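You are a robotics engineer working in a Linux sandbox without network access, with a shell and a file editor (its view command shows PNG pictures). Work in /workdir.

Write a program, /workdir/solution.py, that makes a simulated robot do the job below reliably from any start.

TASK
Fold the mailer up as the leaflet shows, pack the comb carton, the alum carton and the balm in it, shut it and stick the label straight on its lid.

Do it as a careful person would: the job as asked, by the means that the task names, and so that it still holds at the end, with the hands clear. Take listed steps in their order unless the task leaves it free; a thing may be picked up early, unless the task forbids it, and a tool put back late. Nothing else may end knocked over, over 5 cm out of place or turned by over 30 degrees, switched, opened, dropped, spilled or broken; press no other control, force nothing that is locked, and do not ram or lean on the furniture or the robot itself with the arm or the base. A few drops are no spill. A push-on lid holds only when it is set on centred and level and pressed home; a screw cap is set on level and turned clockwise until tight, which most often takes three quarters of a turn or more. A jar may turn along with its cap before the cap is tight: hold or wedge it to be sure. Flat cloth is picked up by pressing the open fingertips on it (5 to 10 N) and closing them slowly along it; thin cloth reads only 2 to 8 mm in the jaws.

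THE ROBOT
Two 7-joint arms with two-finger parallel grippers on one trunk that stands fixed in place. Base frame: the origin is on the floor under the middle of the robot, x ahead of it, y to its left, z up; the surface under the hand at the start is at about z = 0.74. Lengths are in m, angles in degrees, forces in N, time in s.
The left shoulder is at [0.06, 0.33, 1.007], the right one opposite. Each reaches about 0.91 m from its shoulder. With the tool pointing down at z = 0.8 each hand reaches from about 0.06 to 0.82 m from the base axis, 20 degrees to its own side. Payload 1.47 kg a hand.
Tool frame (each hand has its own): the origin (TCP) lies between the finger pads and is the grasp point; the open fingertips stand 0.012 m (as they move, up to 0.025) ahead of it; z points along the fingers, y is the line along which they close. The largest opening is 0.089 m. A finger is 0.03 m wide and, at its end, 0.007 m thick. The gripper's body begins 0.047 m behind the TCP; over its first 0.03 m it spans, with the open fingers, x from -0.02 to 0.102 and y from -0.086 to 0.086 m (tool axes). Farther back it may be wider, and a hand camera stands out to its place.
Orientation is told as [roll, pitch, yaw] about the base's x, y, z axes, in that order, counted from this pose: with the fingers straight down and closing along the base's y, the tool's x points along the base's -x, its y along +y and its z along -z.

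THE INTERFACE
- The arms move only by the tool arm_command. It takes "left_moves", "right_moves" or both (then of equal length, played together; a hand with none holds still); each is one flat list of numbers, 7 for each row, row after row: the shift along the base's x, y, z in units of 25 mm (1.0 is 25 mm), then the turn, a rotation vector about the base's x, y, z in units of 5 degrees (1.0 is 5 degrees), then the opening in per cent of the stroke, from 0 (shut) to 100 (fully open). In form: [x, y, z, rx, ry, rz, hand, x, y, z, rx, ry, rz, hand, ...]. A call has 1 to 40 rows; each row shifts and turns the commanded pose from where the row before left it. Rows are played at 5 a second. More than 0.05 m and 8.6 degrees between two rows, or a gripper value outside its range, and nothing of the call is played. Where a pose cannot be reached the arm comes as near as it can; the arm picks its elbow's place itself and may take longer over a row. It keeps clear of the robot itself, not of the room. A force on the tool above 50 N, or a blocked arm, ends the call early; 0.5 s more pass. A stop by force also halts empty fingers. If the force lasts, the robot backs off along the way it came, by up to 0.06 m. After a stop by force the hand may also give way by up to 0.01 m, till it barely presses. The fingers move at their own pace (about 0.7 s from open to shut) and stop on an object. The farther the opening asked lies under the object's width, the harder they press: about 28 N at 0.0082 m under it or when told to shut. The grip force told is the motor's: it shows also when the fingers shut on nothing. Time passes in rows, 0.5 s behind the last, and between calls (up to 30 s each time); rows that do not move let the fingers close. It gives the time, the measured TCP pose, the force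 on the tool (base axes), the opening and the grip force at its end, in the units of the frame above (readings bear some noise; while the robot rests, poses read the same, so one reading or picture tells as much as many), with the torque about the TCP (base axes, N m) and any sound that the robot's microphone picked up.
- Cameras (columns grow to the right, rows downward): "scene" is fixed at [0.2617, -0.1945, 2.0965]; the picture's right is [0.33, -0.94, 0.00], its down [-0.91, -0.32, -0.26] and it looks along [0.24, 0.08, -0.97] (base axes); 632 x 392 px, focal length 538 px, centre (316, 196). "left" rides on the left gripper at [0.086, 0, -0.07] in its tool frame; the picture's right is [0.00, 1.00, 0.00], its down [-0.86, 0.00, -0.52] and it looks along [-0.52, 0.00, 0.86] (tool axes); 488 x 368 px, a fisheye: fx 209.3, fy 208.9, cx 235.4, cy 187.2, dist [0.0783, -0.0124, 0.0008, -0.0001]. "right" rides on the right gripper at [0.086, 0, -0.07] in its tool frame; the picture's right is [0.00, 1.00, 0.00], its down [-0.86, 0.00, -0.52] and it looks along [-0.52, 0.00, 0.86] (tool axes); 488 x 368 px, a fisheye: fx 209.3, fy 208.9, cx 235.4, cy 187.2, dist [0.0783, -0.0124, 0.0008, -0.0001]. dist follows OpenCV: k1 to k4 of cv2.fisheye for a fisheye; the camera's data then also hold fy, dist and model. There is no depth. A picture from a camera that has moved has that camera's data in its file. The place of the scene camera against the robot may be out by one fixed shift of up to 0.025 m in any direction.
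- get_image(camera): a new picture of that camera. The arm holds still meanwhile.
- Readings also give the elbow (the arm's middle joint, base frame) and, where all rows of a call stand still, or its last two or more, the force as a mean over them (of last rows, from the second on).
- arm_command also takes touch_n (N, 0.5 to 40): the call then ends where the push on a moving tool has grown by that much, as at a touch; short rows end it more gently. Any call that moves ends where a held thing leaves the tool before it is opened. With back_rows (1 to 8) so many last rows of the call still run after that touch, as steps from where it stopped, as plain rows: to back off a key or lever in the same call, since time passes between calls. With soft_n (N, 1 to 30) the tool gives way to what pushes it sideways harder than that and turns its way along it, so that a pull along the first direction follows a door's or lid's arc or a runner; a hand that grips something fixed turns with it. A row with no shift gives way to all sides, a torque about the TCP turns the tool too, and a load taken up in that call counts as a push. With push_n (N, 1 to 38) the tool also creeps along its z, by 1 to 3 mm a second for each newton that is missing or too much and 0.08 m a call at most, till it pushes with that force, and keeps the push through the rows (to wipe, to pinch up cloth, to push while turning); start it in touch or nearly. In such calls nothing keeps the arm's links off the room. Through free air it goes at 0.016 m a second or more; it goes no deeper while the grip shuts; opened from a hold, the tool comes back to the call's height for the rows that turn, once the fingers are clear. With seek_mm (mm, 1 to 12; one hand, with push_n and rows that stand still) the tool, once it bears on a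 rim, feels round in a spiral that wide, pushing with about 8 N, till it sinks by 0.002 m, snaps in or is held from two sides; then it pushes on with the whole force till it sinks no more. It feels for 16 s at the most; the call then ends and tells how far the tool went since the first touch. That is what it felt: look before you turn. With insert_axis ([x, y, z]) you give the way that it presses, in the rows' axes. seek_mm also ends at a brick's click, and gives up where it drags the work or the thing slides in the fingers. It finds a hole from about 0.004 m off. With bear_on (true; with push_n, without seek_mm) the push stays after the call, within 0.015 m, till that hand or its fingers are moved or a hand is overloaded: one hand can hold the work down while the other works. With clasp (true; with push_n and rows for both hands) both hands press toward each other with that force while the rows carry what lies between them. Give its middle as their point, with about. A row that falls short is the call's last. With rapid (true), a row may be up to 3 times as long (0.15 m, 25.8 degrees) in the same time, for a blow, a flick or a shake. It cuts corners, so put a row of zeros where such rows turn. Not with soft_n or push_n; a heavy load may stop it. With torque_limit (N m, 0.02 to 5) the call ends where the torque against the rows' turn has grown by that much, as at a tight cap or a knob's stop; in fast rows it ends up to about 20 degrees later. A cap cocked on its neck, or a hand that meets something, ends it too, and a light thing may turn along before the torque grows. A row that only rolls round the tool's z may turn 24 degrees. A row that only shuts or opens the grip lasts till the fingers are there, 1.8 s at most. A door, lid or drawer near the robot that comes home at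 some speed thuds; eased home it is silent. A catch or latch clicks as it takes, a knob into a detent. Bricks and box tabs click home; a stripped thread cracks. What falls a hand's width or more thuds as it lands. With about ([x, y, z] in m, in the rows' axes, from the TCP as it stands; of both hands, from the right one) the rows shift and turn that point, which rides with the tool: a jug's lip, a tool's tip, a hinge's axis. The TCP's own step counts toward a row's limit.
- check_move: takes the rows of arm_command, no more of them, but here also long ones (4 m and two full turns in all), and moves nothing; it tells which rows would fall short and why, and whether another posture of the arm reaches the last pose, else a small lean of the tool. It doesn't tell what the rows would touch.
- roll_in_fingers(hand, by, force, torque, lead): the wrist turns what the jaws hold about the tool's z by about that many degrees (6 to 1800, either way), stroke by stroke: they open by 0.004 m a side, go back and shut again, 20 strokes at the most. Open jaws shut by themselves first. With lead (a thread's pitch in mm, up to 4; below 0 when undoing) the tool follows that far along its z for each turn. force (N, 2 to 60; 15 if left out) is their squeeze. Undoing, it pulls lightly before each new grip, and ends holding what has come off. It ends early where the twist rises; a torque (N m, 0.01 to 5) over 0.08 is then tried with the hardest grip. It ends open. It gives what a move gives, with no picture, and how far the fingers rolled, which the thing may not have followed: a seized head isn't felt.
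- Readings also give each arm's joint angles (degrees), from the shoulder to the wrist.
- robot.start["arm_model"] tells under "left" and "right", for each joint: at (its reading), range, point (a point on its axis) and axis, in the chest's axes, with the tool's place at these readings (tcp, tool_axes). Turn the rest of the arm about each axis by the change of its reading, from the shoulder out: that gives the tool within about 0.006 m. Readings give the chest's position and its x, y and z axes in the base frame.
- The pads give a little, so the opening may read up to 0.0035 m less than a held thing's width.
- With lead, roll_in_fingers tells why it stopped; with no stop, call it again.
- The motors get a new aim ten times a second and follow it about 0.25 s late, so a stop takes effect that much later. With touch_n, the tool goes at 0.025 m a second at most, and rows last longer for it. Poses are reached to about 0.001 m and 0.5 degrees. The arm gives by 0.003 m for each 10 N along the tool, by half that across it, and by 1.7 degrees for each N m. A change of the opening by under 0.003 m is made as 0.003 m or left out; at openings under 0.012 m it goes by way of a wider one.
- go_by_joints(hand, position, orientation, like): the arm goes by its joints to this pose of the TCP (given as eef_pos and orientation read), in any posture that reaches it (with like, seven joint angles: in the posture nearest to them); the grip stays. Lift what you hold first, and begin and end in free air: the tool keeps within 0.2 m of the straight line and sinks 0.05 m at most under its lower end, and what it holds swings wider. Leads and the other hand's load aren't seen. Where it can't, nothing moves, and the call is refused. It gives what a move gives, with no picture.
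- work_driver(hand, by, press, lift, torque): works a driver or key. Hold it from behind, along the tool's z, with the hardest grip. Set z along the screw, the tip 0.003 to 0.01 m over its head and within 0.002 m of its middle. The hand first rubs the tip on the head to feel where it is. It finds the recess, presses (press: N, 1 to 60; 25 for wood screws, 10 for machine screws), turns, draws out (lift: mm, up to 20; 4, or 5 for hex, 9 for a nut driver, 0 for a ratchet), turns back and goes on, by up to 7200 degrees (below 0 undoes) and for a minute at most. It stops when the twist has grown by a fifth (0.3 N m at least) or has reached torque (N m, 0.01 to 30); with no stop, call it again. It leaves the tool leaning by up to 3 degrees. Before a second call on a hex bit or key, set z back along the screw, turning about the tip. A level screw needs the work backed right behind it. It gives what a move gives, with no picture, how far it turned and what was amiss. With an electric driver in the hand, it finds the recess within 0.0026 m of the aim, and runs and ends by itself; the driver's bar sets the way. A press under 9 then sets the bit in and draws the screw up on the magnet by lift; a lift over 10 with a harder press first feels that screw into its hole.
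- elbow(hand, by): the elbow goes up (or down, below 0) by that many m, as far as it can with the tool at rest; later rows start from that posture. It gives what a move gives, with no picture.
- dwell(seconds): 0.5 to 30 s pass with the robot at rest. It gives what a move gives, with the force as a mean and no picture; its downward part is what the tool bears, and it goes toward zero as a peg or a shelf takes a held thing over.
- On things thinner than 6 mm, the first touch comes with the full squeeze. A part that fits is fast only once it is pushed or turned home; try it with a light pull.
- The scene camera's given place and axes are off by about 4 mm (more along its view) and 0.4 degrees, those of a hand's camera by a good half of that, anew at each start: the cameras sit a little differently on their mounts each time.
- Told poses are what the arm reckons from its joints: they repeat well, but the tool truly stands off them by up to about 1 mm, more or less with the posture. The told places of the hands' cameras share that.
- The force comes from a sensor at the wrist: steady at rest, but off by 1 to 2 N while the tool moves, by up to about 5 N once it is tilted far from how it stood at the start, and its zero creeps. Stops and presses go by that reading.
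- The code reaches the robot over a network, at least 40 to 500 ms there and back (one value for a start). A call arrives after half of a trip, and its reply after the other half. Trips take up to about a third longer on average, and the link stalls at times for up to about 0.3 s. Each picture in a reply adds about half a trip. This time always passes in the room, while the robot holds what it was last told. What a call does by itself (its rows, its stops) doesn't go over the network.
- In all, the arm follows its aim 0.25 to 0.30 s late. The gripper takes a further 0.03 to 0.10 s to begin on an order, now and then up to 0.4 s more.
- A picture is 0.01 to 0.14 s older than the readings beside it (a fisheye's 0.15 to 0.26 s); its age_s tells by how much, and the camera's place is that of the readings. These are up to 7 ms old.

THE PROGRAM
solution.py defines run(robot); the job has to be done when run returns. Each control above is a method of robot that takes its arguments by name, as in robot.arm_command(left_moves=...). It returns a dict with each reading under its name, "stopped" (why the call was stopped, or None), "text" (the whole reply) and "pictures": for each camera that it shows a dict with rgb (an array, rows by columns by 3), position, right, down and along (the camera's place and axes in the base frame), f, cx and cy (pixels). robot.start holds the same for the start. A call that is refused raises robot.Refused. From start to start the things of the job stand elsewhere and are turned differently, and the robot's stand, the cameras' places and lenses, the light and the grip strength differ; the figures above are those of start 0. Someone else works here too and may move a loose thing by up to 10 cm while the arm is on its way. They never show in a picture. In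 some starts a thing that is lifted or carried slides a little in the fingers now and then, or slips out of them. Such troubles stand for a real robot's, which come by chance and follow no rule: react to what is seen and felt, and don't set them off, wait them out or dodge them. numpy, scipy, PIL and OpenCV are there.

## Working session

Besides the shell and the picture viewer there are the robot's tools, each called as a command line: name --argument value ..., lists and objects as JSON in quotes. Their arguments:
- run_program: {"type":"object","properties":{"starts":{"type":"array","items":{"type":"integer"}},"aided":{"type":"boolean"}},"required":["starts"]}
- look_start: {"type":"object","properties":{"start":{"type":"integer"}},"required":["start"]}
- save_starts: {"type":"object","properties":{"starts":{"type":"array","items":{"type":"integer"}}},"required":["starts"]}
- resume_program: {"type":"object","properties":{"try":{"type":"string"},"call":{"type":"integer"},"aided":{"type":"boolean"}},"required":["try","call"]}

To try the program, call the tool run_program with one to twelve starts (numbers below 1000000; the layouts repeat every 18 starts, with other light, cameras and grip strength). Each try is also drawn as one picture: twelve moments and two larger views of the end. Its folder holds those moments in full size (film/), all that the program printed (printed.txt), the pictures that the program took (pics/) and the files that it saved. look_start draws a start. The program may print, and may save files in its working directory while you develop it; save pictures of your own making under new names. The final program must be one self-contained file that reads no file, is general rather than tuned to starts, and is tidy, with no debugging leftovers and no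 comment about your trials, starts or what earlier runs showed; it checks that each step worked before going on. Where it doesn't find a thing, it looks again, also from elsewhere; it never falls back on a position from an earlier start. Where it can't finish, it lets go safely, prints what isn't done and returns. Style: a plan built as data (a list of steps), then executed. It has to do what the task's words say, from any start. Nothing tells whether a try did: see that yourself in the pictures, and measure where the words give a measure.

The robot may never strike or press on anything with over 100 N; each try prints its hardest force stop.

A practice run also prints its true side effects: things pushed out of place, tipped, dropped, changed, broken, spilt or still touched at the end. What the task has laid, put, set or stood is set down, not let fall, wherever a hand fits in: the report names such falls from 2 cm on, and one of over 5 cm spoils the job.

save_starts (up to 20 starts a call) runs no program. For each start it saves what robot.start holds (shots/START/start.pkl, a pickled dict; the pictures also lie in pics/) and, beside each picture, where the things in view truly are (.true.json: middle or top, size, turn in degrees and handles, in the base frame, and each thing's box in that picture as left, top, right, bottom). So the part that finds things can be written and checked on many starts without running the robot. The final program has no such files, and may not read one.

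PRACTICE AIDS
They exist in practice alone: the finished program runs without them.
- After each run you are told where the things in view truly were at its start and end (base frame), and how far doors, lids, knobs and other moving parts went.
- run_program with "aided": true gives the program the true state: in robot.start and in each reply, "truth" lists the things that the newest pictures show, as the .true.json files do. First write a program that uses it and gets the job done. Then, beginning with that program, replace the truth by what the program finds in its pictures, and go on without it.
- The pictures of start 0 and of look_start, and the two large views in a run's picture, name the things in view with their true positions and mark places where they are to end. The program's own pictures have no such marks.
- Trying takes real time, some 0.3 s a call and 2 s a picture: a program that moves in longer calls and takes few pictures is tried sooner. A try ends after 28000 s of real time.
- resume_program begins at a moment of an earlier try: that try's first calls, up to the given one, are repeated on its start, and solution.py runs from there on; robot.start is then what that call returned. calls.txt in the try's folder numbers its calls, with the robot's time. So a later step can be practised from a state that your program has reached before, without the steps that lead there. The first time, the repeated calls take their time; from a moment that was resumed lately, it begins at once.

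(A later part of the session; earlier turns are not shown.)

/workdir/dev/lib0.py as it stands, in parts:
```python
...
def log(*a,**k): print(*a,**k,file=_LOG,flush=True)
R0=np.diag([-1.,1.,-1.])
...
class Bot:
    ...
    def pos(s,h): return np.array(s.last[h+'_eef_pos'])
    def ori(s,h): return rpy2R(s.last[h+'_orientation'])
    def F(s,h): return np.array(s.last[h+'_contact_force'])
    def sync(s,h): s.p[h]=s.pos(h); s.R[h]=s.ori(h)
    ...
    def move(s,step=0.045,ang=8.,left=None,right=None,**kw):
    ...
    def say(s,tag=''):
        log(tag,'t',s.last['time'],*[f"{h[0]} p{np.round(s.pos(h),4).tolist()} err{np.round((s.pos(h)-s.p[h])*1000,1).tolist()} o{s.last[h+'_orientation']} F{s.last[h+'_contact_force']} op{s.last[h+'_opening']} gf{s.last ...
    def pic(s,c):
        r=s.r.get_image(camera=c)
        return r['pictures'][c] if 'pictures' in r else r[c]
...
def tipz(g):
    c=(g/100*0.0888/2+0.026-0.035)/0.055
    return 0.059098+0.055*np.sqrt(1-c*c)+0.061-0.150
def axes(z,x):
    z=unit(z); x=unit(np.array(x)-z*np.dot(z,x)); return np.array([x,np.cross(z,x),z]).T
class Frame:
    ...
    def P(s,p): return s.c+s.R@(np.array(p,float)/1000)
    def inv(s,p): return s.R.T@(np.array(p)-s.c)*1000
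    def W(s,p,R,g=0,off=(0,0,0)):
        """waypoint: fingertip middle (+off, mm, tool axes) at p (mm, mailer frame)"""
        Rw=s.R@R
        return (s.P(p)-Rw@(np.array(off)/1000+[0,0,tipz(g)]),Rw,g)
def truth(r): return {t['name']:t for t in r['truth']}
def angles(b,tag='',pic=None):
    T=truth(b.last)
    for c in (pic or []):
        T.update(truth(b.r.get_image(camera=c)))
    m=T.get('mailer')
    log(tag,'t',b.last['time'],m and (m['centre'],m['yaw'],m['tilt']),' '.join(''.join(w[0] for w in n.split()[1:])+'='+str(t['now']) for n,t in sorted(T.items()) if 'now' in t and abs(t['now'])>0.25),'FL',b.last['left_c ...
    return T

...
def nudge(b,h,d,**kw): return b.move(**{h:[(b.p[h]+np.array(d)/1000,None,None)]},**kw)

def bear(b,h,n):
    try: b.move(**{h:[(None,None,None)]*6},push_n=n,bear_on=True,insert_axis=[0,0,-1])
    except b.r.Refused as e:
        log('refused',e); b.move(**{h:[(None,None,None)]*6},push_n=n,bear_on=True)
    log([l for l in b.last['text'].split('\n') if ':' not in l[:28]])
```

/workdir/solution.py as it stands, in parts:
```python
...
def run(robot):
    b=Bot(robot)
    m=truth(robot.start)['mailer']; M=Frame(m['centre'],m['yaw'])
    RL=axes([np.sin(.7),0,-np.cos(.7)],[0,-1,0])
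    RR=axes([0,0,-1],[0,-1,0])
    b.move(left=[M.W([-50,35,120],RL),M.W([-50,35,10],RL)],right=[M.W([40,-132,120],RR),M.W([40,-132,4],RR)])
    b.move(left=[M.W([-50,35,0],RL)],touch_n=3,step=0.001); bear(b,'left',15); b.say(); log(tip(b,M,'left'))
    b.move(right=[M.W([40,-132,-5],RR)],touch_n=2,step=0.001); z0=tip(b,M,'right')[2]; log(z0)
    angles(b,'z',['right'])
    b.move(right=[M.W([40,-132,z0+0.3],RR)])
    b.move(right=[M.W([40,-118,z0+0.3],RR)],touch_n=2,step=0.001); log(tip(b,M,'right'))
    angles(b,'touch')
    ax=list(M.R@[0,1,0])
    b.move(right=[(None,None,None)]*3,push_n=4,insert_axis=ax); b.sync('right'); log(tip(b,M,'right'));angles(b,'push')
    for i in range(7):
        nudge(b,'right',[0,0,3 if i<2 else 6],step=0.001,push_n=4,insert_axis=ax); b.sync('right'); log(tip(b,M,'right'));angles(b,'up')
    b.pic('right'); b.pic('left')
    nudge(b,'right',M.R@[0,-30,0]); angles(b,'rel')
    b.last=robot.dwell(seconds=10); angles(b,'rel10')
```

run_program --starts '[17]' --aided true

```text
start 17: the program ran to its end; ended at 37 s after 19 calls; force stops 0; side effects: order box is still touched; order box back is still touched; picture: runs/008_start17/film.png
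truly, at the start (base frame, m): mailer middle [0.523, 0.006, 0.741], turned -84.0 degrees; comb carton middle [0.725, 0.213, 0.748], turned 43.0 degrees; mailer inside top [0.527, 0.006, 0.743], turned -84.0 degrees; alum carton middle [0.626, 0.296, 0.748], turned 26.0 degrees; balm middle [0.421, 0.208, 0.748], turned -79.0 degrees; label middle [0.534, -0.373, 0.815], turned -97.0 degrees; mailer left inner wall middle [0.505, 0.192, 0.741], turned to -0.0 degrees (shut 90.0, open 0.0); mailer left wall top middle [0.508, 0.157, 0.741], turned to -0.0 degrees (shut 90.0, open 0.0); mailer left outer wall middle [0.512, 0.121, 0.741], turned to -0.0 degrees (shut 90.0, open 0.0); mailer left front ear middle [0.44, 0.097, 0.741], turned to -0.0 degrees (shut 90.0, open 0.0); mailer left back ear middle [0.587, 0.112, 0.741], turned to 0.0 degrees (shut 90.0, open 0.0); mailer right front ear middle [0.459, -0.1, 0.741], turned to -0.0 degrees (shut 90.0, open 0.0); mailer front wall middle [0.448, -0.002, 0.741], turned to 0.0 degrees (shut 90.0, open 0.0); mailer left lid wing middle [0.662, 0.116, 0.741], turned to 0.0 degrees (shut 90.0, open 0.0); mailer right outer wall middle [0.535, -0.109, 0.741], turned to -0.0 degrees (shut 90.0, open 0.0); mailer right wall top middle [0.539, -0.145, 0.741], turned to -0.0 degrees (shut 90.0, open 0.0)
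truly, at the end (base frame, m): mailer middle [0.526, 0.005, 0.741], turned -83.0 degrees; comb carton middle [0.725, 0.213, 0.748], turned 43.0 degrees; mailer inside top [0.53, 0.005, 0.743], turned -83.0 degrees; alum carton middle [0.626, 0.296, 0.748], turned 26.0 degrees; balm middle [0.421, 0.208, 0.748], turned -79.0 degrees; label middle [0.534, -0.373, 0.815], turned -97.0 degrees; mailer left back ear middle [0.589, 0.112, 0.742], turned to 0.1 degrees (shut 90.0, open 0.0); mailer left outer wall middle [0.513, 0.12, 0.742], turned to 0.1 degrees (shut 90.0, open 0.0); mailer front wall middle [0.451, -0.004, 0.742], turned to 0.6 degrees (shut 90.0, open 0.0); mailer back wall middle [0.602, 0.014, 0.741], turned to 0.0 degrees (shut 90.0, open 0.0); mailer right front ear middle [0.464, -0.102, 0.742], turned to 0.0 degrees (shut 90.0, open 0.0); mailer left wall top middle [0.509, 0.156, 0.742], turned to -0.0 degrees (shut 90.0, open 0.0); mailer left front ear middle [0.441, 0.094, 0.742], turned to 0.0 degrees (shut 90.0, open 0.0); mailer left lid wing middle [0.663, 0.117, 0.742], turned to 0.0 degrees (shut 90.0, open 0.0); mailer left inner wall middle [0.505, 0.19, 0.742], turned to -0.0 degrees (shut 90.0, open 0.0); mailer lid middle [0.676, 0.022, 0.742], turned to -0.0 degrees (shut 90.0, open 0.0)
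truly, parts that move: mailer left inner wall turns from 90 (shut) to 0 (open) degrees: -0 at the start, -0 to -0 on the way, -0 at the end; mailer left wall top turns from 90 (shut) to 0 (open) degrees: -0 at the start, -0 to -0 on the way, -0 at the end; mailer left outer wall turns from 90 (shut) to 0 (open) degrees: -0 at the start, -0 to 0.1 on the way, 0.1 at the end; mailer left front ear turns from 90 (shut) to 0 (open) degrees: -0 at the start, -0 to -0 on the way, 0 at the end; mailer left back ear turns from 90 (shut) to 0 (open) degrees: 0 at the start, 0 to 0.1 on the way, 0.1 at the end; mailer right front ear turns from 90 (shut) to 0 (open) degrees: -0 at the start, -0 to -0 on the way, 0 at the end; mailer front wall turns from 90 (shut) to 0 (open) degrees: 0 at the start, 0 to 3.2 on the way, 0.6 at the end; mailer left lid wing turns from 90 (shut) to 0 (open) degrees: 0 at the start, 0 to 0 on the way, 0 at the end
```

```bash
cd /workdir; dev/last
```

```text
/workdir/runs/008_start17
STOP stopped in row 8 (left hand): the force on the tool changed by as much
["left joints allow a turn about the tool's z of: [50.0, -360.0]"]
 t 6.8 l p[0.5515, 0.0747, 0.7638] err[0.3, 0.0, -0.8] o[-40.3, -0.5, 5.8] F[-4.8, 2.8, 15.1] op0.0 gf17.8
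 r p[0.3958, -0.0476, 0.7683] err[-0.1, -0.0, -0.1] o[0.0, -0.2, 5.8] F[-0.1, -0.5, -0.5] op0.0 gf18.4
[-49.59049741  35.63209249   5.22466948]
STOP stopped in row 6 (right hand): the force on the tool changed by as muc
0.04350852398293803
z t 8.6 ([0.524, 0.006, 0.741], -84.0, 0)  FL [-4.7, 2.7, 15.0] FR [-0.2, -0.2, -0.1] []
STOP stopped in row 10 (right hand): the force on the tool changed by as mu
[  40.04588346 -123.07557021    0.14350852]
touch t 12.2 ([0.524, 0.006, 0.741], -84.0, 0)  FL [-4.4, 2.4, 15.0] FR [-0.2, -0.1, -0.4] []
[  40.71064347 -122.06208659   -0.25656567]
push t 13.5 ([0.524, 0.006, 0.741], -84.0, 0)  FL [-3.6, 2.1, 14.5] FR [-3.8, -2.0, 0.8] []
[  40.90417128 -121.17746973    1.54343433]
up t 14.7 ([0.525, 0.005, 0.742], -84.0, 0) fw=1.4 FL [-3.3, 1.8, 14.3] FR [-2.6, -1.8, -0.8] []
[  40.74707828 -120.75875528    4.54343433]
up t 16.0 ([0.525, 0.005, 0.742], -84.0, 0) fw=3.2 FL [-2.9, 1.6, 14.0] FR [-2.8, -1.6, -1.3] []
[  40.23343409 -117.46443622   12.44350852]
up t 17.8 ([0.526, 0.005, 0.741], -83.0, 0) fw=0.6 FL [-4.2, 1.9, 16.3] FR [-0.3, 0.1, -0.6] []
SHORT right [ 9.8  0.9 -0.1] 0.0 ["right joints allow a turn about the tool's z of: [360.0, -20.0]"]
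[  40.36274333 -107.62404602   18.34350852]
up t 19.7 ([0.526, 0.005, 0.741], -83.0, 0) fw=0.6 FL [-3.8, 1.8, 16.0] FR [-0.4, -0.5, -0.5] []
SHORT right [ 8.2  1.  -0.4] 0.0 ["right joints allow a turn about the tool's z of: [360.0, -20.0]"]
[ 40.22535483 -99.36443802  23.94350852]
up t 21.5 ([0.526, 0.005, 0.741], -83.0, 0) fw=0.6 FL [-3.7, 1.8, 16.0] FR [-0.5, 0.0, -0.5] []
SHORT right [9.5 1.  0.4] 0.0 ["right joints allow a turn about the tool's z of: [360.0, -20.0]"]
[ 40.22385334 -89.81195155  30.34350852]
up t 23.4 ([0.526, 0.005, 0.741], -83.0, 0) fw=0.6 FL [-3.6, 1.7, 15.9] FR [-0.4, -0.4, -0.6] []
SHORT right [ 8.4  0.7 -0.3] 0.0 ["right joints allow a turn about the tool's z of: [360.0, -20.0]"]
[ 40.4057271  -81.3847977   36.04350852]
up t 25.2 ([0.526, 0.005, 0.741], -83.0, 0) fw=0.6 FL [-3.5, 1.7, 15.9] FR [-0.5, -0.4, -0.6] []
rel t 26.5 ([0.526, 0.005, 0.741], -83.0, 0) fw=0.6 FL [-2.8, 1.2, 13.9] FR [-0.4, 0.1, -0.5] []
rel10 t 37.1 ([0.526, 0.005, 0.741], -83.0, 0) fw=0.6 FL [-2.9, 1.3, 14.2] FR [-0.5, 0.0, -0.3] []
```

```bash
cd /workdir/dev; cat > e4.py <<'E'
def run(robot):
    b=Bot(robot)
    m=truth(robot.start)['mailer']; M=Frame(m['centre'],m['yaw'])
    RL=axes([np.sin(.3),0,-np.cos(.3)],[0,-1,0])
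    def RR(t): t=np.radians(t); return axes([-np.sin(t),0,-np.cos(t)],[0,-1,0])
    # tool y points to -u; the outer (+u) finger's pad edge is at y=-44.4
    def E(u,z,t,g=100): return M.W([u,0,z],RR(t),g,off=(0,-g*0.444,0))
    def edge(): 
        g=b.last['right_opening']; return np.round(M.inv(b.pos('right')+b.ori('right')@[0,-g/2,tipz(g/0.0888*100)]),1)
    b.move(left=[M.W([0,0,120],RL),M.W([0,0,8],RL)],right=[E(228,120,5),E(228,5,5)])
    b.move(left=[M.W([0,0,0],RL)],touch_n=3,step=0.001); bear(b,'left',25); b.say()
    b.move(right=[E(228,-5,5)],touch_n=2,step=0.001); z0=edge()[2]; log(edge())
    angles(b,'z',['right'])
    b.move(right=[E(228,z0+0.2,5)])
    b.move(right=[E(212,z0+0.2,5)],touch_n=2,step=0.001); log(edge())
    angles(b,'touch')
    ax=list(M.R@[-1,0,0])
    b.move(right=[(None,None,None)]*3,push_n=5,insert_axis=ax); b.sync('right'); log(edge());angles(b,'push')
    for i in range(6):
        nudge(b,'right',[0,0,3 if i<2 else 6],step=0.001,push_n=5,insert_axis=ax); b.sync('right'); log(edge());angles(b,'up')
    b.pic('right'); b.pic('left')
    nudge(b,'right',M.R@[30,0,0]); angles(b,'rel')
    b.last=robot.dwell(seconds=10); angles(b,'rel10')
E
cat lib0.py e4.py > ../solution.py
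```

```text
(no output)
```

run_program --starts '[17]' --aided true

```text
start 17: the program ran to its end; ended at 35 s after 18 calls; force stops 0; side effects: order box is still touched; picture: runs/009_start17/film.png
truly, at the start (base frame, m): mailer middle [0.523, 0.006, 0.741], turned -84.0 degrees; comb carton middle [0.725, 0.213, 0.748], turned 43.0 degrees; mailer inside top [0.527, 0.006, 0.743], turned -84.0 degrees; alum carton middle [0.626, 0.296, 0.748], turned 26.0 degrees; balm middle [0.421, 0.208, 0.748], turned -79.0 degrees; label middle [0.534, -0.373, 0.815], turned -97.0 degrees; mailer left inner wall middle [0.505, 0.192, 0.741], turned to -0.0 degrees (shut 90.0, open 0.0); mailer left wall top middle [0.508, 0.157, 0.741], turned to -0.0 degrees (shut 90.0, open 0.0); mailer left outer wall middle [0.512, 0.121, 0.741], turned to -0.0 degrees (shut 90.0, open 0.0); mailer left front ear middle [0.44, 0.097, 0.741], turned to -0.0 degrees (shut 90.0, open 0.0); mailer left back ear middle [0.587, 0.112, 0.741], turned to 0.0 degrees (shut 90.0, open 0.0); mailer right front ear middle [0.459, -0.1, 0.741], turned to -0.0 degrees (shut 90.0, open 0.0); mailer front wall middle [0.448, -0.002, 0.741], turned to 0.0 degrees (shut 90.0, open 0.0); mailer left lid wing middle [0.662, 0.116, 0.741], turned to 0.0 degrees (shut 90.0, open 0.0); mailer right outer wall middle [0.535, -0.109, 0.741], turned to -0.0 degrees (shut 90.0, open 0.0); mailer right wall top middle [0.539, -0.145, 0.741], turned to -0.0 degrees (shut 90.0, open 0.0)
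truly, at the end (base frame, m): mailer middle [0.526, 0.004, 0.741], turned -84.0 degrees; comb carton middle [0.725, 0.213, 0.748], turned 43.0 degrees; mailer inside top [0.53, 0.005, 0.743], turned -84.0 degrees; alum carton middle [0.626, 0.296, 0.748], turned 26.0 degrees; label middle [0.534, -0.373, 0.815], turned -97.0 degrees; mailer right inner wall middle [0.545, -0.182, 0.742], turned to 0.0 degrees (shut 90.0, open 0.0); mailer right wall top middle [0.542, -0.147, 0.742], turned to -0.1 degrees (shut 90.0, open 0.0); mailer back wall middle [0.602, 0.012, 0.741], turned to 0.0 degrees (shut 90.0, open 0.0); mailer front wall middle [0.451, -0.004, 0.742], turned to 0.0 degrees (shut 90.0, open 0.0); mailer right outer wall middle [0.538, -0.111, 0.742], turned to 0.1 degrees (shut 90.0, open 0.0); mailer left outer wall middle [0.515, 0.12, 0.742], turned to 0.0 degrees (shut 90.0, open 0.0); mailer left back ear middle [0.59, 0.11, 0.742], turned to 0.0 degrees (shut 90.0, open 0.0); mailer left front ear middle [0.443, 0.095, 0.742], turned to 0.0 degrees (shut 90.0, open 0.0); mailer right back ear middle [0.61, -0.087, 0.742], turned to 0.0 degrees (shut 90.0, open 0.0); mailer right front ear middle [0.463, -0.102, 0.742], turned to 0.0 degrees (shut 90.0, open 0.0); mailer left wall top middle [0.511, 0.155, 0.742], turned to -0.0 degrees (shut 90.0, open 0.0)
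truly, parts that move: mailer left inner wall turns from 90 (shut) to 0 (open) degrees: -0 at the start, -0 to -0 on the way, -0 at the end; mailer left wall top turns from 90 (shut) to 0 (open) degrees: -0 at the start, -0 to -0 on the way, -0 at the end; mailer left outer wall turns from 90 (shut) to 0 (open) degrees: -0 at the start, -0 to -0 on the way, 0 at the end; mailer left front ear turns from 90 (shut) to 0 (open) degrees: -0 at the start, -0 to -0 on the way, 0 at the end; mailer left back ear turns from 90 (shut) to 0 (open) degrees: 0 at the start, 0 to 0 on the way, 0 at the end; mailer right front ear turns from 90 (shut) to 0 (open) degrees: -0 at the start, -0 to -0 on the way, 0 at the end; mailer front wall turns from 90 (shut) to 0 (open) degrees: 0 at the start, 0 to 0 on the way, 0 at the end; mailer left lid wing turns from 90 (shut) to 0 (open) degrees: 0 at the start, 0 to 0 on the way, 0 at the end
```

```bash
cd /workdir; dev/last
```

```text
/workdir/runs/009_start17
STOP stopped in row 8 (left hand): the force on the tool changed by as much
["left joints allow a turn about the tool's z of: [70.0, -360.0]"]
 t 6.9 l p[0.525, 0.0124, 0.7657] err[1.8, -0.9, -1.3] o[-17.7, -0.2, 6.0] F[-8.9, 5.4, 24.4] op0.0 gf17.9
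 r p[0.5418, -0.1784, 0.7611] err[-0.5, -0.6, 0.1] o[5.0, -0.2, 5.9] F[-0.1, -0.8, 0.0] op0.0887 gf0.1
STOP stopped in row 7 (right hand): the force on the tool changed by as muc
[227.8  -0.6   0. ]
z t 8.9 ([0.526, 0.004, 0.741], -84.0, 0)  FL [-8.2, 5.1, 23.7] FR [-0.6, -0.4, 1.1] []
STOP stopped in row 7 (right hand): the force on the tool changed by as muc
[223.8  -0.3   0.4]
touch t 11.9 ([0.526, 0.004, 0.741], -84.0, 0)  FL [-7.9, 4.9, 23.6] FR [-0.1, -0.2, -0.3] []
[222.2  -0.3   0.5]
push t 13.2 ([0.526, 0.004, 0.741], -84.0, 0)  FL [-7.9, 4.9, 23.7] FR [0.6, -5.3, -0.1] []
[222.6  -0.3   2.3]
up t 14.4 ([0.526, 0.004, 0.741], -84.0, 0) riw=0.6 rwt=0.7 FL [-7.8, 5.0, 23.5] FR [-0.5, -5.1, -0.4] []
[222.3   0.    5.5]
up t 15.7 ([0.526, 0.004, 0.741], -84.0, 0) riw=1.8 row=0.4 rwt=1.8 FL [-7.6, 4.8, 23.5] FR [-0.7, -4.9, -0.4] []
[2.217e+02 2.000e-01 1.250e+01]
up t 17.6 ([0.526, 0.004, 0.741], -84.0, 0) riw=3.7 row=1.4 rwt=3.8 FL [-7.8, 5.0, 25.1] FR [0.0, -3.7, -0.1] []
[2.206e+02 2.000e-01 1.770e+01]
up t 19.4 ([0.526, 0.004, 0.741], -84.0, 0) riw=5.3 row=2.0 rwt=5.4 FL [-7.5, 4.7, 24.6] FR [-0.9, -5.0, 0.1] []
[2.191e+02 1.000e-01 2.480e+01]
up t 21.3 ([0.526, 0.004, 0.741], -84.0, 0) riw=6.9 row=3.3 rwt=7.1 FL [-7.2, 4.7, 24.5] FR [1.7, -3.8, 0.4] []
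[217.4   0.3  30.4]
up t 23.1 ([0.526, 0.004, 0.741], -84.0, 0) riw=8.7 row=4.0 rwt=8.8 FL [-7.0, 4.6, 24.5] FR [0.0, -3.5, 0.2] []
rel t 24.6 ([0.526, 0.004, 0.741], -84.0, 0)  FL [-6.8, 4.3, 24.3] FR [-0.1, -0.6, -0.5] []
rel10 t 35.2 ([0.526, 0.004, 0.741], -84.0, 0)  FL [-6.2, 3.8, 23.9] FR [0.1, -0.7, -0.4] []
```

```bash
cd /workdir/dev; cat > e5.py <<'E'
def run(robot):
    b=Bot(robot)
    m=truth(robot.start)['mailer']; M=Frame(m['centre'],m['yaw'])
    RL=axes([0.55,-0.5,-0.65],[1,-1,0])
    def RR(t): t=np.radians(t); return axes([0,np.sin(t),-np.cos(t)],[-1,0,0])
    # tool y points to -v; the outer finger's pad edge is at y=+half
    G=30; U=28
    def E(v,z,t,g=G,o=0): return M.W([U,v,z],RR(t),g,off=(0,-g*0.444*SG+o*SG,0))
    SG=1 if RR(0)[1,1]>0 else -1
    def edge(): 
        g=b.last['right_opening']; return np.round(M.inv(b.pos('right')+b.ori('right')@[0,-SG*g/2,tipz(g/0.0888*100)]),1)
    b.move(left=[M.W([-12,42,120],RL),M.W([-12,42,20],RL)],right=[E(-118,120,8),E(-118,5,8)])
    b.move(left=[M.W([-12,42,0],RL)],touch_n=3,step=0.001); bear(b,'left',15); b.say()
    b.move(right=[E(-118,-5,8)],touch_n=2,step=0.001); z0=edge()[2]; log(edge())
    m=angles(b,'z',['right'])['mailer']; M=Frame(m['centre'],m['yaw'])
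    b.move(right=[E(-118,z0+0.2,8)])
    b.move(right=[E(-104,z0+0.2,8)],touch_n=2,step=0.001); log(edge())
    b.move(right=[(None,None,None)]*3,push_n=3,insert_axis=list(M.R@[0,1,0])); b.sync('right'); log(edge());angles(b,'push')
    for th0,th in [(0,10),(10,25),(25,40),(40,55),(55,70)]:
        t0,t=np.radians([th0,th]); tm=(t0+t)/2
        d=67*np.array([0,-np.cos(t)+np.cos(t0),np.sin(t)-np.sin(t0)])
        nudge(b,'right',M.R@d,step=0.002,push_n=3,insert_axis=list(M.R@[0,np.cos(tm),-np.sin(tm)])); b.sync('right'); log(edge());angles(b,'up')
    b.pic('left')
    nudge(b,'right',M.R@[0,-15,10]); nudge(b,'right',M.R@[0,-40,0]); angles(b,'rel')
    b.last=robot.dwell(seconds=10); angles(b,'rel10')
    def push(th,h=48):
        t=np.radians(th); return E(-43.5-h*np.cos(t)-1.5*np.sin(t),1.5+h*np.sin(t)-1.5*np.cos(t),20 if th<70 else max(0,90-th),0,7)
    b.move(right=[E(-135,40,20,0),E(-135,7,20,0,7)])
    for top in [90,110,130,150]:
        b.move(right=[push(a) for a in range(15,top+1,5)]); angles(b,f'at {top}')
        b.move(right=[push(a) for a in range(top,14,-5)]+[E(-135,7,20,0,7)]); angles(b,'rel')
        b.last=robot.dwell(seconds=10); angles(b,'rel10')
    b.last=robot.dwell(seconds=30); angles(b,'rel40')
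    b.last=robot.dwell(seconds=30); angles(b,'rel70')
E
cat lib0.py e5.py > ../solution.py
```

```text
(no output)
```

run_program --starts '[17]' --aided true

```text
start 17: the program ran to its end; ended at 188 s after 32 calls; force stops 0; side effects: order box back is still touched; picture: runs/010_start17/film.png
truly, at the start (base frame, m): mailer middle [0.523, 0.006, 0.741], turned -84.0 degrees; comb carton middle [0.725, 0.213, 0.748], turned 43.0 degrees; mailer inside top [0.527, 0.006, 0.743], turned -84.0 degrees; alum carton middle [0.626, 0.296, 0.748], turned 26.0 degrees; balm middle [0.421, 0.208, 0.748], turned -79.0 degrees; label middle [0.534, -0.373, 0.815], turned -97.0 degrees; mailer left inner wall middle [0.505, 0.192, 0.741], turned to -0.0 degrees (shut 90.0, open 0.0); mailer left wall top middle [0.508, 0.157, 0.741], turned to -0.0 degrees (shut 90.0, open 0.0); mailer left outer wall middle [0.512, 0.121, 0.741], turned to -0.0 degrees (shut 90.0, open 0.0); mailer left front ear middle [0.44, 0.097, 0.741], turned to -0.0 degrees (shut 90.0, open 0.0); mailer left back ear middle [0.587, 0.112, 0.741], turned to 0.0 degrees (shut 90.0, open 0.0); mailer right front ear middle [0.459, -0.1, 0.741], turned to -0.0 degrees (shut 90.0, open 0.0); mailer front wall middle [0.448, -0.002, 0.741], turned to 0.0 degrees (shut 90.0, open 0.0); mailer left lid wing middle [0.662, 0.116, 0.741], turned to 0.0 degrees (shut 90.0, open 0.0); mailer right outer wall middle [0.535, -0.109, 0.741], turned to -0.0 degrees (shut 90.0, open 0.0); mailer right wall top middle [0.539, -0.145, 0.741], turned to -0.0 degrees (shut 90.0, open 0.0)
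truly, at the end (base frame, m): mailer middle [0.525, 0.005, 0.742], turned -84.0 degrees; mailer inside top [0.529, 0.005, 0.743], turned -84.0 degrees; alum carton middle [0.626, 0.296, 0.748], turned 26.0 degrees; balm middle [0.421, 0.208, 0.748], turned -79.0 degrees; label middle [0.534, -0.373, 0.815], turned -97.0 degrees; mailer back wall middle [0.601, 0.012, 0.741], turned to 0.0 degrees (shut 90.0, open 0.0); mailer left back ear middle [0.589, 0.11, 0.742], turned to 0.1 degrees (shut 90.0, open 0.0); mailer front wall middle [0.45, -0.003, 0.742], turned to -0.0 degrees (shut 90.0, open 0.0); mailer lid middle [0.675, 0.02, 0.741], turned to -0.0 degrees (shut 90.0, open 0.0); mailer right front ear middle [0.461, -0.101, 0.742], turned to -0.0 degrees (shut 90.0, open 0.0); mailer left outer wall middle [0.514, 0.12, 0.742], turned to 0.0 degrees (shut 90.0, open 0.0); mailer left lid wing middle [0.664, 0.114, 0.742], turned to 0.0 degrees (shut 90.0, open 0.0); mailer right back ear middle [0.609, -0.086, 0.742], turned to 0.0 degrees (shut 90.0, open 0.0); mailer left wall top middle [0.51, 0.156, 0.742], turned to -0.0 degrees (shut 90.0, open 0.0); mailer left front ear middle [0.442, 0.096, 0.742], turned to -0.0 degrees (shut 90.0, open 0.0); mailer right outer wall middle [0.537, -0.111, 0.742], turned to 0.0 degrees (shut 90.0, open 0.0)
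truly, parts that move: mailer left inner wall turns from 90 (shut) to 0 (open) degrees: -0 at the start, -0 to -0 on the way, -0 at the end; mailer left wall top turns from 90 (shut) to 0 (open) degrees: -0 at the start, -0 to -0 on the way, -0 at the end; mailer left outer wall turns from 90 (shut) to 0 (open) degrees: -0 at the start, -0 to -0 on the way, 0 at the end; mailer left front ear turns from 90 (shut) to 0 (open) degrees: -0 at the start, -0 to -0 on the way, -0 at the end; mailer left back ear turns from 90 (shut) to 0 (open) degrees: 0 at the start, 0 to 0.1 on the way, 0.1 at the end; mailer right front ear turns from 90 (shut) to 0 (open) degrees: -0 at the start, -0 to -0 on the way, -0 at the end; mailer front wall turns from 90 (shut) to 0 (open) degrees: 0 at the start, 0 to 0 on the way, -0 at the end; mailer left lid wing turns from 90 (shut) to 0 (open) degrees: 0 at the start, 0 to 0 on the way, 0 at the end
```

```bash
cd /workdir; dev/last
```

```text
/workdir/runs/010_start17
STOP stopped in row 10 (left hand): the force on the tool changed by as muc
["left joints allow a turn about the tool's z of: [30.0, -320.0]"]
 t 7.9 l p[0.5753, 0.0373, 0.7693] err[0.9, -0.2, -0.7] o[-5.1, 49.0, 46.9] F[-6.2, 2.5, 15.3] op0.0 gf16.0
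 r p[0.4171, -0.0331, 0.7716] err[-1.1, 0.1, 0.1] o[8.0, 0.0, -84.0] F[-0.4, -0.3, -0.1] op0.0267 gf0.0
STOP stopped in row 7 (right hand): the force on the tool changed by as muc
[  27.3 -119.4    0.6]
z t 9.9 ([0.524, 0.005, 0.742], -84.0, 0)  FL [-5.4, 1.7, 15.2] FR [-0.5, -0.5, -0.3] []
STOP stopped in row 5 (right hand): the force on the tool changed by as muc
[  28.6 -114.6    0.8]
[  28.7 -111.     0.9]
push t 13.9 ([0.524, 0.005, 0.742], -84.0, 0)  FL [-5.1, 1.8, 15.0] FR [-0.7, -0.2, -0.3] []
[  28.5 -103.2   11.4]
up t 15.7 ([0.525, 0.005, 0.742], -84.0, 0)  FL [-4.8, 1.5, 14.8] FR [-0.6, -0.5, -0.6] []
SHORT right [ 8.3  1.4 -1.8] 0.0 ["right joints allow a turn about the tool's z of: [270.0, -160.0]"]
[ 28.  -89.6  26.3]
up t 18.2 ([0.525, 0.005, 0.742], -84.0, 0)  FL [-4.6, 1.5, 14.9] FR [-0.6, -0.5, -0.4] []
SHORT right [ 6.3  0.3 -5.3] 0.1 ["right joints allow a turn about the tool's z of: [270.0, -160.0]"]
[ 28.3 -74.   35.8]
up t 20.6 ([0.525, 0.005, 0.742], -84.0, 0)  FL [-4.7, 1.6, 14.8] FR [-0.6, -0.7, -0.4] []
SHORT right [ 5.   0.1 -6.3] 0.0 ["right joints allow a turn about the tool's z of: [270.0, -160.0]"]
[ 28.8 -56.1  41.3]
up t 23.1 ([0.525, 0.005, 0.742], -84.0, 0)  FL [-4.5, 1.4, 14.8] FR [-0.5, -0.6, -0.1] []
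SHORT right [ 5.2  0.5 -9.2] 0.0 ["right joints allow a turn about the tool's z of: [270.0, -150.0]"]
[ 28.9 -35.4  40.2]
up t 25.6 ([0.525, 0.005, 0.742], -84.0, 0)  FL [-4.4, 1.2, 14.7] FR [-0.6, -0.7, -0.6] []
rel t 28.3 ([0.525, 0.005, 0.742], -84.0, 0)  FL [-4.2, 1.1, 14.8] FR [-0.5, -0.4, -0.3] []
rel10 t 39.0 ([0.525, 0.005, 0.742], -84.0, 0)  FL [-3.8, 0.9, 14.4] FR [-0.5, -0.4, -0.2] []
at 90 t 44.5 ([0.525, 0.005, 0.742], -84.0, 0)  FL [-3.6, 0.7, 14.2] FR [-0.4, -0.5, -0.1] []
rel t 48.7 ([0.525, 0.005, 0.742], -84.0, 0)  FL [-3.3, 0.7, 14.0] FR [-0.9, -0.8, -0.5] []
rel10 t 59.4 ([0.525, 0.005, 0.742], -84.0, 0)  FL [-3.2, 0.7, 14.2] FR [-0.6, -1.0, -0.5] []
at 110 t 64.4 ([0.525, 0.005, 0.742], -84.0, 0)  FL [-3.1, 0.7, 14.0] FR [-0.5, -0.4, -0.3] []
rel t 69.4 ([0.525, 0.005, 0.742], -84.0, 0)  FL [-3.3, 0.8, 15.6] FR [-0.8, -0.6, -0.2] []
rel10 t 80.0 ([0.525, 0.005, 0.742], -84.0, 0)  FL [-3.3, 0.7, 15.6] FR [-0.6, -0.9, -0.2] []
at 130 t 85.9 ([0.525, 0.005, 0.742], -84.0, 0)  FL [-3.2, 0.6, 15.6] FR [-0.5, -0.2, -0.5] []
rel t 91.7 ([0.525, 0.005, 0.742], -84.0, 0)  FL [-3.0, 0.6, 15.4] FR [-0.9, -0.7, -0.4] []
rel10 t 102.4 ([0.525, 0.005, 0.742], -84.0, 0)  FL [-3.1, 0.6, 15.4] FR [-0.9, -1.2, -0.3] []
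at 150 t 108.8 ([0.525, 0.005, 0.742], -84.0, 0)  FL [-3.0, 0.5, 15.4] FR [-0.1, 0.0, 0.0] []
rel t 115.5 ([0.525, 0.005, 0.742], -84.0, 0)  FL [-2.7, 0.4, 15.3] FR [-0.3, -0.9, -0.5] []
rel10 t 126.2 ([0.525, 0.005, 0.742], -84.0, 0)  FL [-2.7, 0.5, 15.3] FR [-0.3, -1.0, -0.2] []
rel40 t 156.8 ([0.525, 0.005, 0.742], -84.0, 0)  FL [-2.5, 0.3, 15.1] FR [-0.3, -1.0, -0.2] []
rel70 t 187.5 ([0.525, 0.005, 0.742], -84.0, 0)  FL [-2.4, 0.3, 15.1] FR [-0.3, -0.9, -0.1] []
```

```bash
cd /workdir/dev; python3 - <<'E'
s=open('e5.py').read()
s=s.replace("""    b.move(right=[E(-104,z0+0.2,8)],touch_n=2,step=0.001); log(edge())
    b.move(right=[(None,None,None)]*3,push_n=3,insert_axis=list(M.R@[0,1,0])); b.sync('right'); log(edge());angles(b,'push')
""","""    b.move(right=[E(-113,z0+0.2,8)]); log(edge())
    for k in range(4):
        b.move(right=[(None,None,None)]*6,push_n=4,insert_axis=list(M.R@[0,1,0])); b.sync('right'); log(edge());angles(b,'push')
        if b.F('right')@M.R[:,1]<-2.5: break
""").replace("push_n=3,insert","push_n=4,insert").replace("[(0,10),(10,25)","[(0,4),(4,10),(10,25)")
open('e5.py','w').write(s)
E
cat lib0.py e5.py > ../solution.py
```

```text
(no output)
```

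run_program --starts '[17]' --aided true

```text
start 17: the program ran to its end; ended at 179 s after 33 calls; force stops 2, the hardest at 50 N; side effects: order box is still touched; picture: runs/011_start17/film.png
truly, at the start (base frame, m): mailer middle [0.523, 0.006, 0.741], turned -84.0 degrees; comb carton middle [0.725, 0.213, 0.748], turned 43.0 degrees; mailer inside top [0.527, 0.006, 0.743], turned -84.0 degrees; alum carton middle [0.626, 0.296, 0.748], turned 26.0 degrees; balm middle [0.421, 0.208, 0.748], turned -79.0 degrees; label middle [0.534, -0.373, 0.815], turned -97.0 degrees; mailer left inner wall middle [0.505, 0.192, 0.741], turned to -0.0 degrees (shut 90.0, open 0.0); mailer left wall top middle [0.508, 0.157, 0.741], turned to -0.0 degrees (shut 90.0, open 0.0); mailer left outer wall middle [0.512, 0.121, 0.741], turned to -0.0 degrees (shut 90.0, open 0.0); mailer left front ear middle [0.44, 0.097, 0.741], turned to -0.0 degrees (shut 90.0, open 0.0); mailer left back ear middle [0.587, 0.112, 0.741], turned to 0.0 degrees (shut 90.0, open 0.0); mailer right front ear middle [0.459, -0.1, 0.741], turned to -0.0 degrees (shut 90.0, open 0.0); mailer front wall middle [0.448, -0.002, 0.741], turned to 0.0 degrees (shut 90.0, open 0.0); mailer left lid wing middle [0.662, 0.116, 0.741], turned to 0.0 degrees (shut 90.0, open 0.0); mailer right outer wall middle [0.535, -0.109, 0.741], turned to -0.0 degrees (shut 90.0, open 0.0); mailer right wall top middle [0.539, -0.145, 0.741], turned to -0.0 degrees (shut 90.0, open 0.0)
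truly, at the end (base frame, m): mailer middle [0.564, 0.004, 0.741], turned -74.0 degrees; mailer inside top [0.567, 0.005, 0.743], turned -74.0 degrees; alum carton middle [0.626, 0.296, 0.748], turned 26.0 degrees; balm middle [0.421, 0.208, 0.748], turned -79.0 degrees; label middle [0.534, -0.373, 0.815], turned -97.0 degrees; mailer back wall middle [0.637, 0.025, 0.742], turned to 1.6 degrees (shut 90.0, open 0.0); mailer left back ear middle [0.607, 0.119, 0.743], turned to 0.5 degrees (shut 90.0, open 0.0); mailer front wall middle [0.503, -0.014, 0.767], turned to 53.0 degrees (shut 90.0, open 0.0); mailer left outer wall middle [0.531, 0.115, 0.742], turned to 0.3 degrees (shut 90.0, open 0.0); mailer left front ear middle [0.476, 0.081, 0.766], turned to -0.0 degrees (shut 90.0, open 0.0); mailer left wall top middle [0.521, 0.15, 0.742], turned to -0.0 degrees (shut 90.0, open 0.0); mailer lid middle [0.708, 0.046, 0.743], turned to -1.6 degrees (shut 90.0, open 0.0); mailer right back ear middle [0.663, -0.07, 0.742], turned to 0.4 degrees (shut 90.0, open 0.0); mailer left lid wing middle [0.68, 0.137, 0.743], turned to 0.0 degrees (shut 90.0, open 0.0); mailer right outer wall middle [0.596, -0.108, 0.742], turned to 0.1 degrees (shut 90.0, open 0.0); mailer right front ear middle [0.532, -0.108, 0.766], turned to -0.0 degrees (shut 90.0, open 0.0)
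truly, parts that move: mailer left inner wall turns from 90 (shut) to 0 (open) degrees: -0 at the start, -0 to -0 on the way, -0 at the end; mailer left wall top turns from 90 (shut) to 0 (open) degrees: -0 at the start, -0.1 to -0 on the way, -0 at the end; mailer left outer wall turns from 90 (shut) to 0 (open) degrees: -0 at the start, -0 to 2.4 on the way, 0.3 at the end; mailer left front ear turns from 90 (shut) to 0 (open) degrees: -0 at the start, -0 to -0 on the way, -0 at the end; mailer left back ear turns from 90 (shut) to 0 (open) degrees: 0 at the start, 0 to 0.6 on the way, 0.5 at the end; mailer right front ear turns from 90 (shut) to 0 (open) degrees: -0 at the start, -0 to -0 on the way, -0 at the end; mailer front wall turns from 90 (shut) to 0 (open) degrees: 0 at the start, 0 to 105.2 on the way, 53 at the end; mailer left lid wing turns from 90 (shut) to 0 (open) degrees: 0 at the start, 0 to 0 on the way, 0 at the end
```

```bash
cd /workdir; dev/last
```

```text
/workdir/runs/011_start17
STOP stopped in row 10 (left hand): the force on the tool changed by as muc
["left joints allow a turn about the tool's z of: [30.0, -320.0]"]
 t 7.9 l p[0.5753, 0.0373, 0.7694] err[0.6, 0.0, -0.6] o[-5.1, 48.9, 46.9] F[-5.3, 1.8, 14.9] op0.0 gf16.2
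 r p[0.4171, -0.0329, 0.7716] err[-1.1, 0.3, 0.1] o[8.1, -0.2, -84.0] F[-0.6, -0.3, -0.2] op0.0267 gf0.1
STOP stopped in row 7 (right hand): the force on the tool changed by as muc
[  28.1 -119.4    0.7]
z t 9.9 ([0.524, 0.006, 0.742], -84.0, 0)  FL [-5.2, 1.7, 14.8] FR [-0.5, -0.2, -0.6] []
[  27.4 -113.1    0.9]
[  28.4 -107.7    0.6]
push t 13.7 ([0.524, 0.005, 0.742], -84.0, 0)  FL [-4.2, 1.4, 14.4] FR [-3.6, -1.3, 0.7] []
[  28.5 -106.8    4. ]
up t 14.9 ([0.525, 0.005, 0.742], -84.0, 1) bw=1.3 FL [-3.1, 1.1, 13.9] FR [-3.0, -2.3, -0.5] []
[  28.3 -106.5   11.3]
up t 16.4 ([0.525, 0.005, 0.744], -84.0, 3) bw=3.4 fw=1.4 low=0.4 FL [-2.7, 0.9, 13.8] FR [-4.1, -1.7, -0.7] []
[  28.5 -103.6   28. ]
up t 18.9 ([0.526, 0.005, 0.748], -84.0, 8) bw=8.5 fw=4.6 low=1.2 row=1.0 FL [-3.1, 0.8, 15.5] FR [-6.1, -2.8, -0.5] []
[ 28.7 -99.2  44. ]
up t 21.3 ([0.527, 0.006, 0.751], -84.0, 13) bw=13.2 fw=8.1 low=1.7 FL [-2.4, 0.7, 15.3] FR [-7.5, -3.8, 0.3] []
[ 28.9 -91.1  59.8]
up t 23.7 ([0.529, 0.006, 0.755], -84.0, 18) bw=17.8 fw=12.6 low=2.3 FL [0.4, 0.2, 14.2] FR [-10.6, -3.8, 2.1] []
SHORT right [-1.3  0.2  8.7] 0.3 ["right joints allow a turn about the tool's z of: [270.0, -120.0]"]
[ 28.5 -76.2  76.5]
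up t 26.2 ([0.529, 0.006, 0.754], -84.0, 17) bw=17.1 fw=33.6 low=2.4 FL [0.4, 0.1, 14.1] FR [-6.8, -3.9, 2.4] []
rel t 28.1 ([0.527, 0.006, 0.743], -84.0, 2) bw=1.7 fw=10.6 low=0.4 FL [0.1, 1.5, 14.4] FR [-0.4, -0.2, -0.2] []
rel10 t 38.7 ([0.527, 0.006, 0.743], -84.0, 2) bw=1.8 fw=10.6 low=0.4 FL [-0.7, 0.4, 15.0] FR [-0.4, -0.3, -0.3] []
SHORT right [4.8 1.5 9.9] 1.1 ["right joints allow a turn about the tool's z of: [270.0, -150.0]"]
at 90 t 44.3 ([0.534, 0.007, 0.741], -83.0, 0) bw=0.8 fw=84.6 l=-0.7 rbe=0.4 FL [4.3, 1.0, 14.6] FR [-4.6, -4.7, 14.6] []
rel t 48.7 ([0.534, 0.007, 0.742], -83.0, 1) bw=1.7 fw=25.2 lbe=0.5 low=0.8 l=-0.9 rbe=0.4 FL [1.9, 2.7, 15.6] FR [4.7, -0.2, 8.6] []
rel10 t 59.3 ([0.534, 0.007, 0.742], -83.0, 1) bw=1.8 fw=25.2 lbe=0.5 low=0.7 l=-0.8 rbe=0.4 FL [1.6, 2.4, 15.7] FR [4.4, -0.1, 8.6] []
STOP stopped in row 3 (right hand): the force on the tool passed its limit 
at 110 t 60.5 ([0.534, 0.007, 0.743], -83.0, 1) bw=1.9 fw=25.2 lbe=0.5 low=0.7 l=-0.6 rbe=0.4 FL [-1.4, -0.1, 1.7] FR [0.2, -2.0, 1.9] []
rel t 65.9 ([0.544, 0.007, 0.742], -80.0, 1) bw=2.3 fw=36.5 lbe=0.6 low=0.5 l=-1.1 rbe=0.4 FL [-0.5, -0.5, 3.3] FR [-0.9, -0.7, -0.2] []
rel10 t 76.6 ([0.544, 0.007, 0.742], -80.0, 1) bw=2.3 fw=36.5 lbe=0.6 low=0.5 l=-1.1 rbe=0.4 FL [-0.9, -0.5, 3.4] FR [-0.9, -0.9, -0.1] []
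SHORT right [ 7.1  6.2 16.8] 1.7 ["right joints allow a turn about the tool's z of: [270.0, -150.0]"]
at 130 t 82.2 ([0.545, 0.007, 0.741], -79.0, 0) bw=1.5 fw=105.2 lbe=0.6 low=0.4 l=-1.7 rbe=0.4 FL [-0.6, -0.6, 3.2] FR [0.8, 1.1, 19.9] []
rel t 88.1 ([0.557, 0.006, 0.741], -77.0, 0) bw=1.8 fw=40.2 lbe=0.6 l=-2.0 rbe=0.4 FL [-0.7, 0.1, 3.3] FR [9.7, -0.5, 18.1] []
rel10 t 98.8 ([0.556, 0.006, 0.741], -77.0, 0) bw=1.8 fw=40.2 lbe=0.6 l=-2.0 rbe=0.4 FL [-0.9, 0.1, 3.4] FR [9.1, -0.5, 18.2] []
STOP stopped in row 3 (right hand): the force on the tool passed its limit 
at 150 t 99.9 ([0.556, 0.005, 0.741], -77.0, 0) bw=1.8 fw=40.2 lbe=0.6 l=-2.0 rbe=0.4 FL [-1.9, -0.3, 3.1] FR [-0.9, -2.4, 3.7] []
rel t 106.9 ([0.564, 0.004, 0.741], -74.0, 0) bw=1.5 fw=53.1 lbe=0.6 low=0.4 l=-1.6 rbe=0.4 FL [-0.4, -0.7, 3.0] FR [-0.5, -0.6, -0.3] []
rel10 t 117.6 ([0.564, 0.004, 0.741], -74.0, 0) bw=1.6 fw=53.1 lbe=0.6 low=0.4 l=-1.6 rbe=0.4 FL [-0.8, -0.6, 3.2] FR [-0.5, -0.8, -0.4] []
rel40 t 148.2 ([0.564, 0.004, 0.741], -74.0, 0) bw=1.6 fw=53.0 lbe=0.6 low=0.4 l=-1.6 rbe=0.4 FL [-1.2, -0.5, 3.4] FR [-0.5, -0.7, -0.4] []
rel70 t 178.9 ([0.564, 0.004, 0.741], -74.0, 0) bw=1.6 fw=53.0 lbe=0.5 low=0.3 l=-1.6 rbe=0.4 FL [-1.4, -0.5, 3.4] FR [-0.5, -0.9, -0.5] []
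```

```bash
cd /workdir/dev; cat > e6.py <<'E'
def run(robot):
    b=Bot(robot)
    b.move(left=[(b.p['left']+[0,0,0.1],None,None),([0.45,0.35,1.0],R0,100)],right=[(b.p['right']+[-0.03,0,0.02],None,None),(b.p['right']+[-0.03,0,0.12],None,None)])
    T=angles(b,'start',['right']); m=T['mailer']; M=Frame(m['centre'],m['yaw'])
    def G(th,r,g):
        t=np.radians(th); d=np.array([0,-np.cos(t),np.sin(t)])
        return (M.P(np.array([28,-43.5,1.5])+d*r),M.R@axes(-d,[-1,0,0]),g)
    th=T['mailer front wall']['now']
    b.move(right=[G(th,120,40)])
    for top,hold in [(90,0),(90,10),(100,0),(110,0),(120,0),(130,0),(140,0),(140,0),(140,20)]:
        b.move(right=[G(th,100,40),G(th,66,40),G(th,66,0)])
        b.move(right=[G(a,66,0) for a in np.linspace(th,top,15)]); angles(b,f'at {top}'); log(b.last['right_torque'])
        if hold: b.last=robot.dwell(seconds=hold)
        back=top-35
        b.move(right=[G(a,66,0) for a in np.linspace(top,back,8)]+[G(back,66,70),G(back,110,70)]); T=angles(b,'rel')
        th=T['mailer front wall']['now']; m=T['mailer']
        b.last=robot.dwell(seconds=10); T=angles(b,'rel10')
        th=T['mailer front wall']['now']; m=T['mailer']; M=Frame(m['centre'],m['yaw'])
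E
cat lib0.py e6.py > ../solution.py
```

```text
(no output)
```

resume_program --try "011_start17" --call 33 --aided true

```text
start 17: the program ran to its end; ended at 382 s after 41 calls; force stops 2, the hardest at 50 N; side effects: order box front is still touched; picture: runs/012_start17/film.png
truly, at the start (base frame, m): mailer middle [0.523, 0.006, 0.741], turned -84.0 degrees; comb carton middle [0.725, 0.213, 0.748], turned 43.0 degrees; mailer inside top [0.527, 0.006, 0.743], turned -84.0 degrees; alum carton middle [0.626, 0.296, 0.748], turned 26.0 degrees; balm middle [0.421, 0.208, 0.748], turned -79.0 degrees; label middle [0.534, -0.373, 0.815], turned -97.0 degrees; mailer left inner wall middle [0.505, 0.192, 0.741], turned to -0.0 degrees (shut 90.0, open 0.0); mailer left wall top middle [0.508, 0.157, 0.741], turned to -0.0 degrees (shut 90.0, open 0.0); mailer left outer wall middle [0.512, 0.121, 0.741], turned to -0.0 degrees (shut 90.0, open 0.0); mailer left front ear middle [0.44, 0.097, 0.741], turned to -0.0 degrees (shut 90.0, open 0.0); mailer left back ear middle [0.587, 0.112, 0.741], turned to 0.0 degrees (shut 90.0, open 0.0); mailer right front ear middle [0.459, -0.1, 0.741], turned to -0.0 degrees (shut 90.0, open 0.0); mailer front wall middle [0.448, -0.002, 0.741], turned to 0.0 degrees (shut 90.0, open 0.0); mailer left lid wing middle [0.662, 0.116, 0.741], turned to 0.0 degrees (shut 90.0, open 0.0); mailer right outer wall middle [0.535, -0.109, 0.741], turned to -0.0 degrees (shut 90.0, open 0.0); mailer right wall top middle [0.539, -0.145, 0.741], turned to -0.0 degrees (shut 90.0, open 0.0)
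truly, at the end (base frame, m): mailer middle [0.542, -0.017, 0.744], turned -74.0 degrees; comb carton middle [0.733, 0.221, 0.748], turned 45.0 degrees; mailer inside top [0.546, -0.016, 0.745], turned -74.0 degrees; alum carton middle [0.626, 0.296, 0.748], turned 26.0 degrees; balm middle [0.421, 0.208, 0.748], turned -79.0 degrees; label middle [0.534, -0.373, 0.815], turned -97.0 degrees; mailer front wall middle [0.52, -0.023, 0.772], turned to 124.8 degrees (shut 90.0, open 0.0); mailer right front ear middle [0.547, -0.118, 0.771], turned to -0.0 degrees (shut 90.0, open 0.0); mailer right outer wall middle [0.575, -0.128, 0.744], turned to 0.1 degrees (shut 90.0, open 0.0); mailer back wall middle [0.616, 0.004, 0.742], turned to 4.3 degrees (shut 90.0, open 0.0); mailer right back ear middle [0.641, -0.091, 0.742], turned to 0.3 degrees (shut 90.0, open 0.0); mailer left front ear middle [0.492, 0.071, 0.771], turned to -0.0 degrees (shut 90.0, open 0.0); mailer right wall top middle [0.585, -0.163, 0.744], turned to -0.1 degrees (shut 90.0, open 0.0); mailer left outer wall middle [0.51, 0.095, 0.744], turned to 0.1 degrees (shut 90.0, open 0.0); mailer left back ear middle [0.586, 0.099, 0.742], turned to 0.5 degrees (shut 90.0, open 0.0); mailer right inner wall middle [0.594, -0.196, 0.744], turned to -0.1 degrees (shut 90.0, open 0.0)
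truly, parts that move: mailer left inner wall turns from 90 (shut) to 0 (open) degrees: -0 at the start, -0.1 to -0 on the way, -0.1 at the end; mailer left wall top turns from 90 (shut) to 0 (open) degrees: -0 at the start, -0.1 to -0 on the way, -0 at the end; mailer left outer wall turns from 90 (shut) to 0 (open) degrees: -0 at the start, -0 to 2.4 on the way, 0.1 at the end; mailer left front ear turns from 90 (shut) to 0 (open) degrees: -0 at the start, -0 to -0 on the way, -0 at the end; mailer left back ear turns from 90 (shut) to 0 (open) degrees: 0 at the start, 0 to 0.6 on the way, 0.5 at the end; mailer right front ear turns from 90 (shut) to 0 (open) degrees: -0 at the start, -0 to -0 on the way, -0 at the end; mailer front wall turns from 90 (shut) to 0 (open) degrees: 0 at the start, 0 to 125.3 on the way, 124.8 at the end; mailer left lid wing turns from 90 (shut) to 0 (open) degrees: 0 at the start, 0 to 0 on the way, 0 at the end
```

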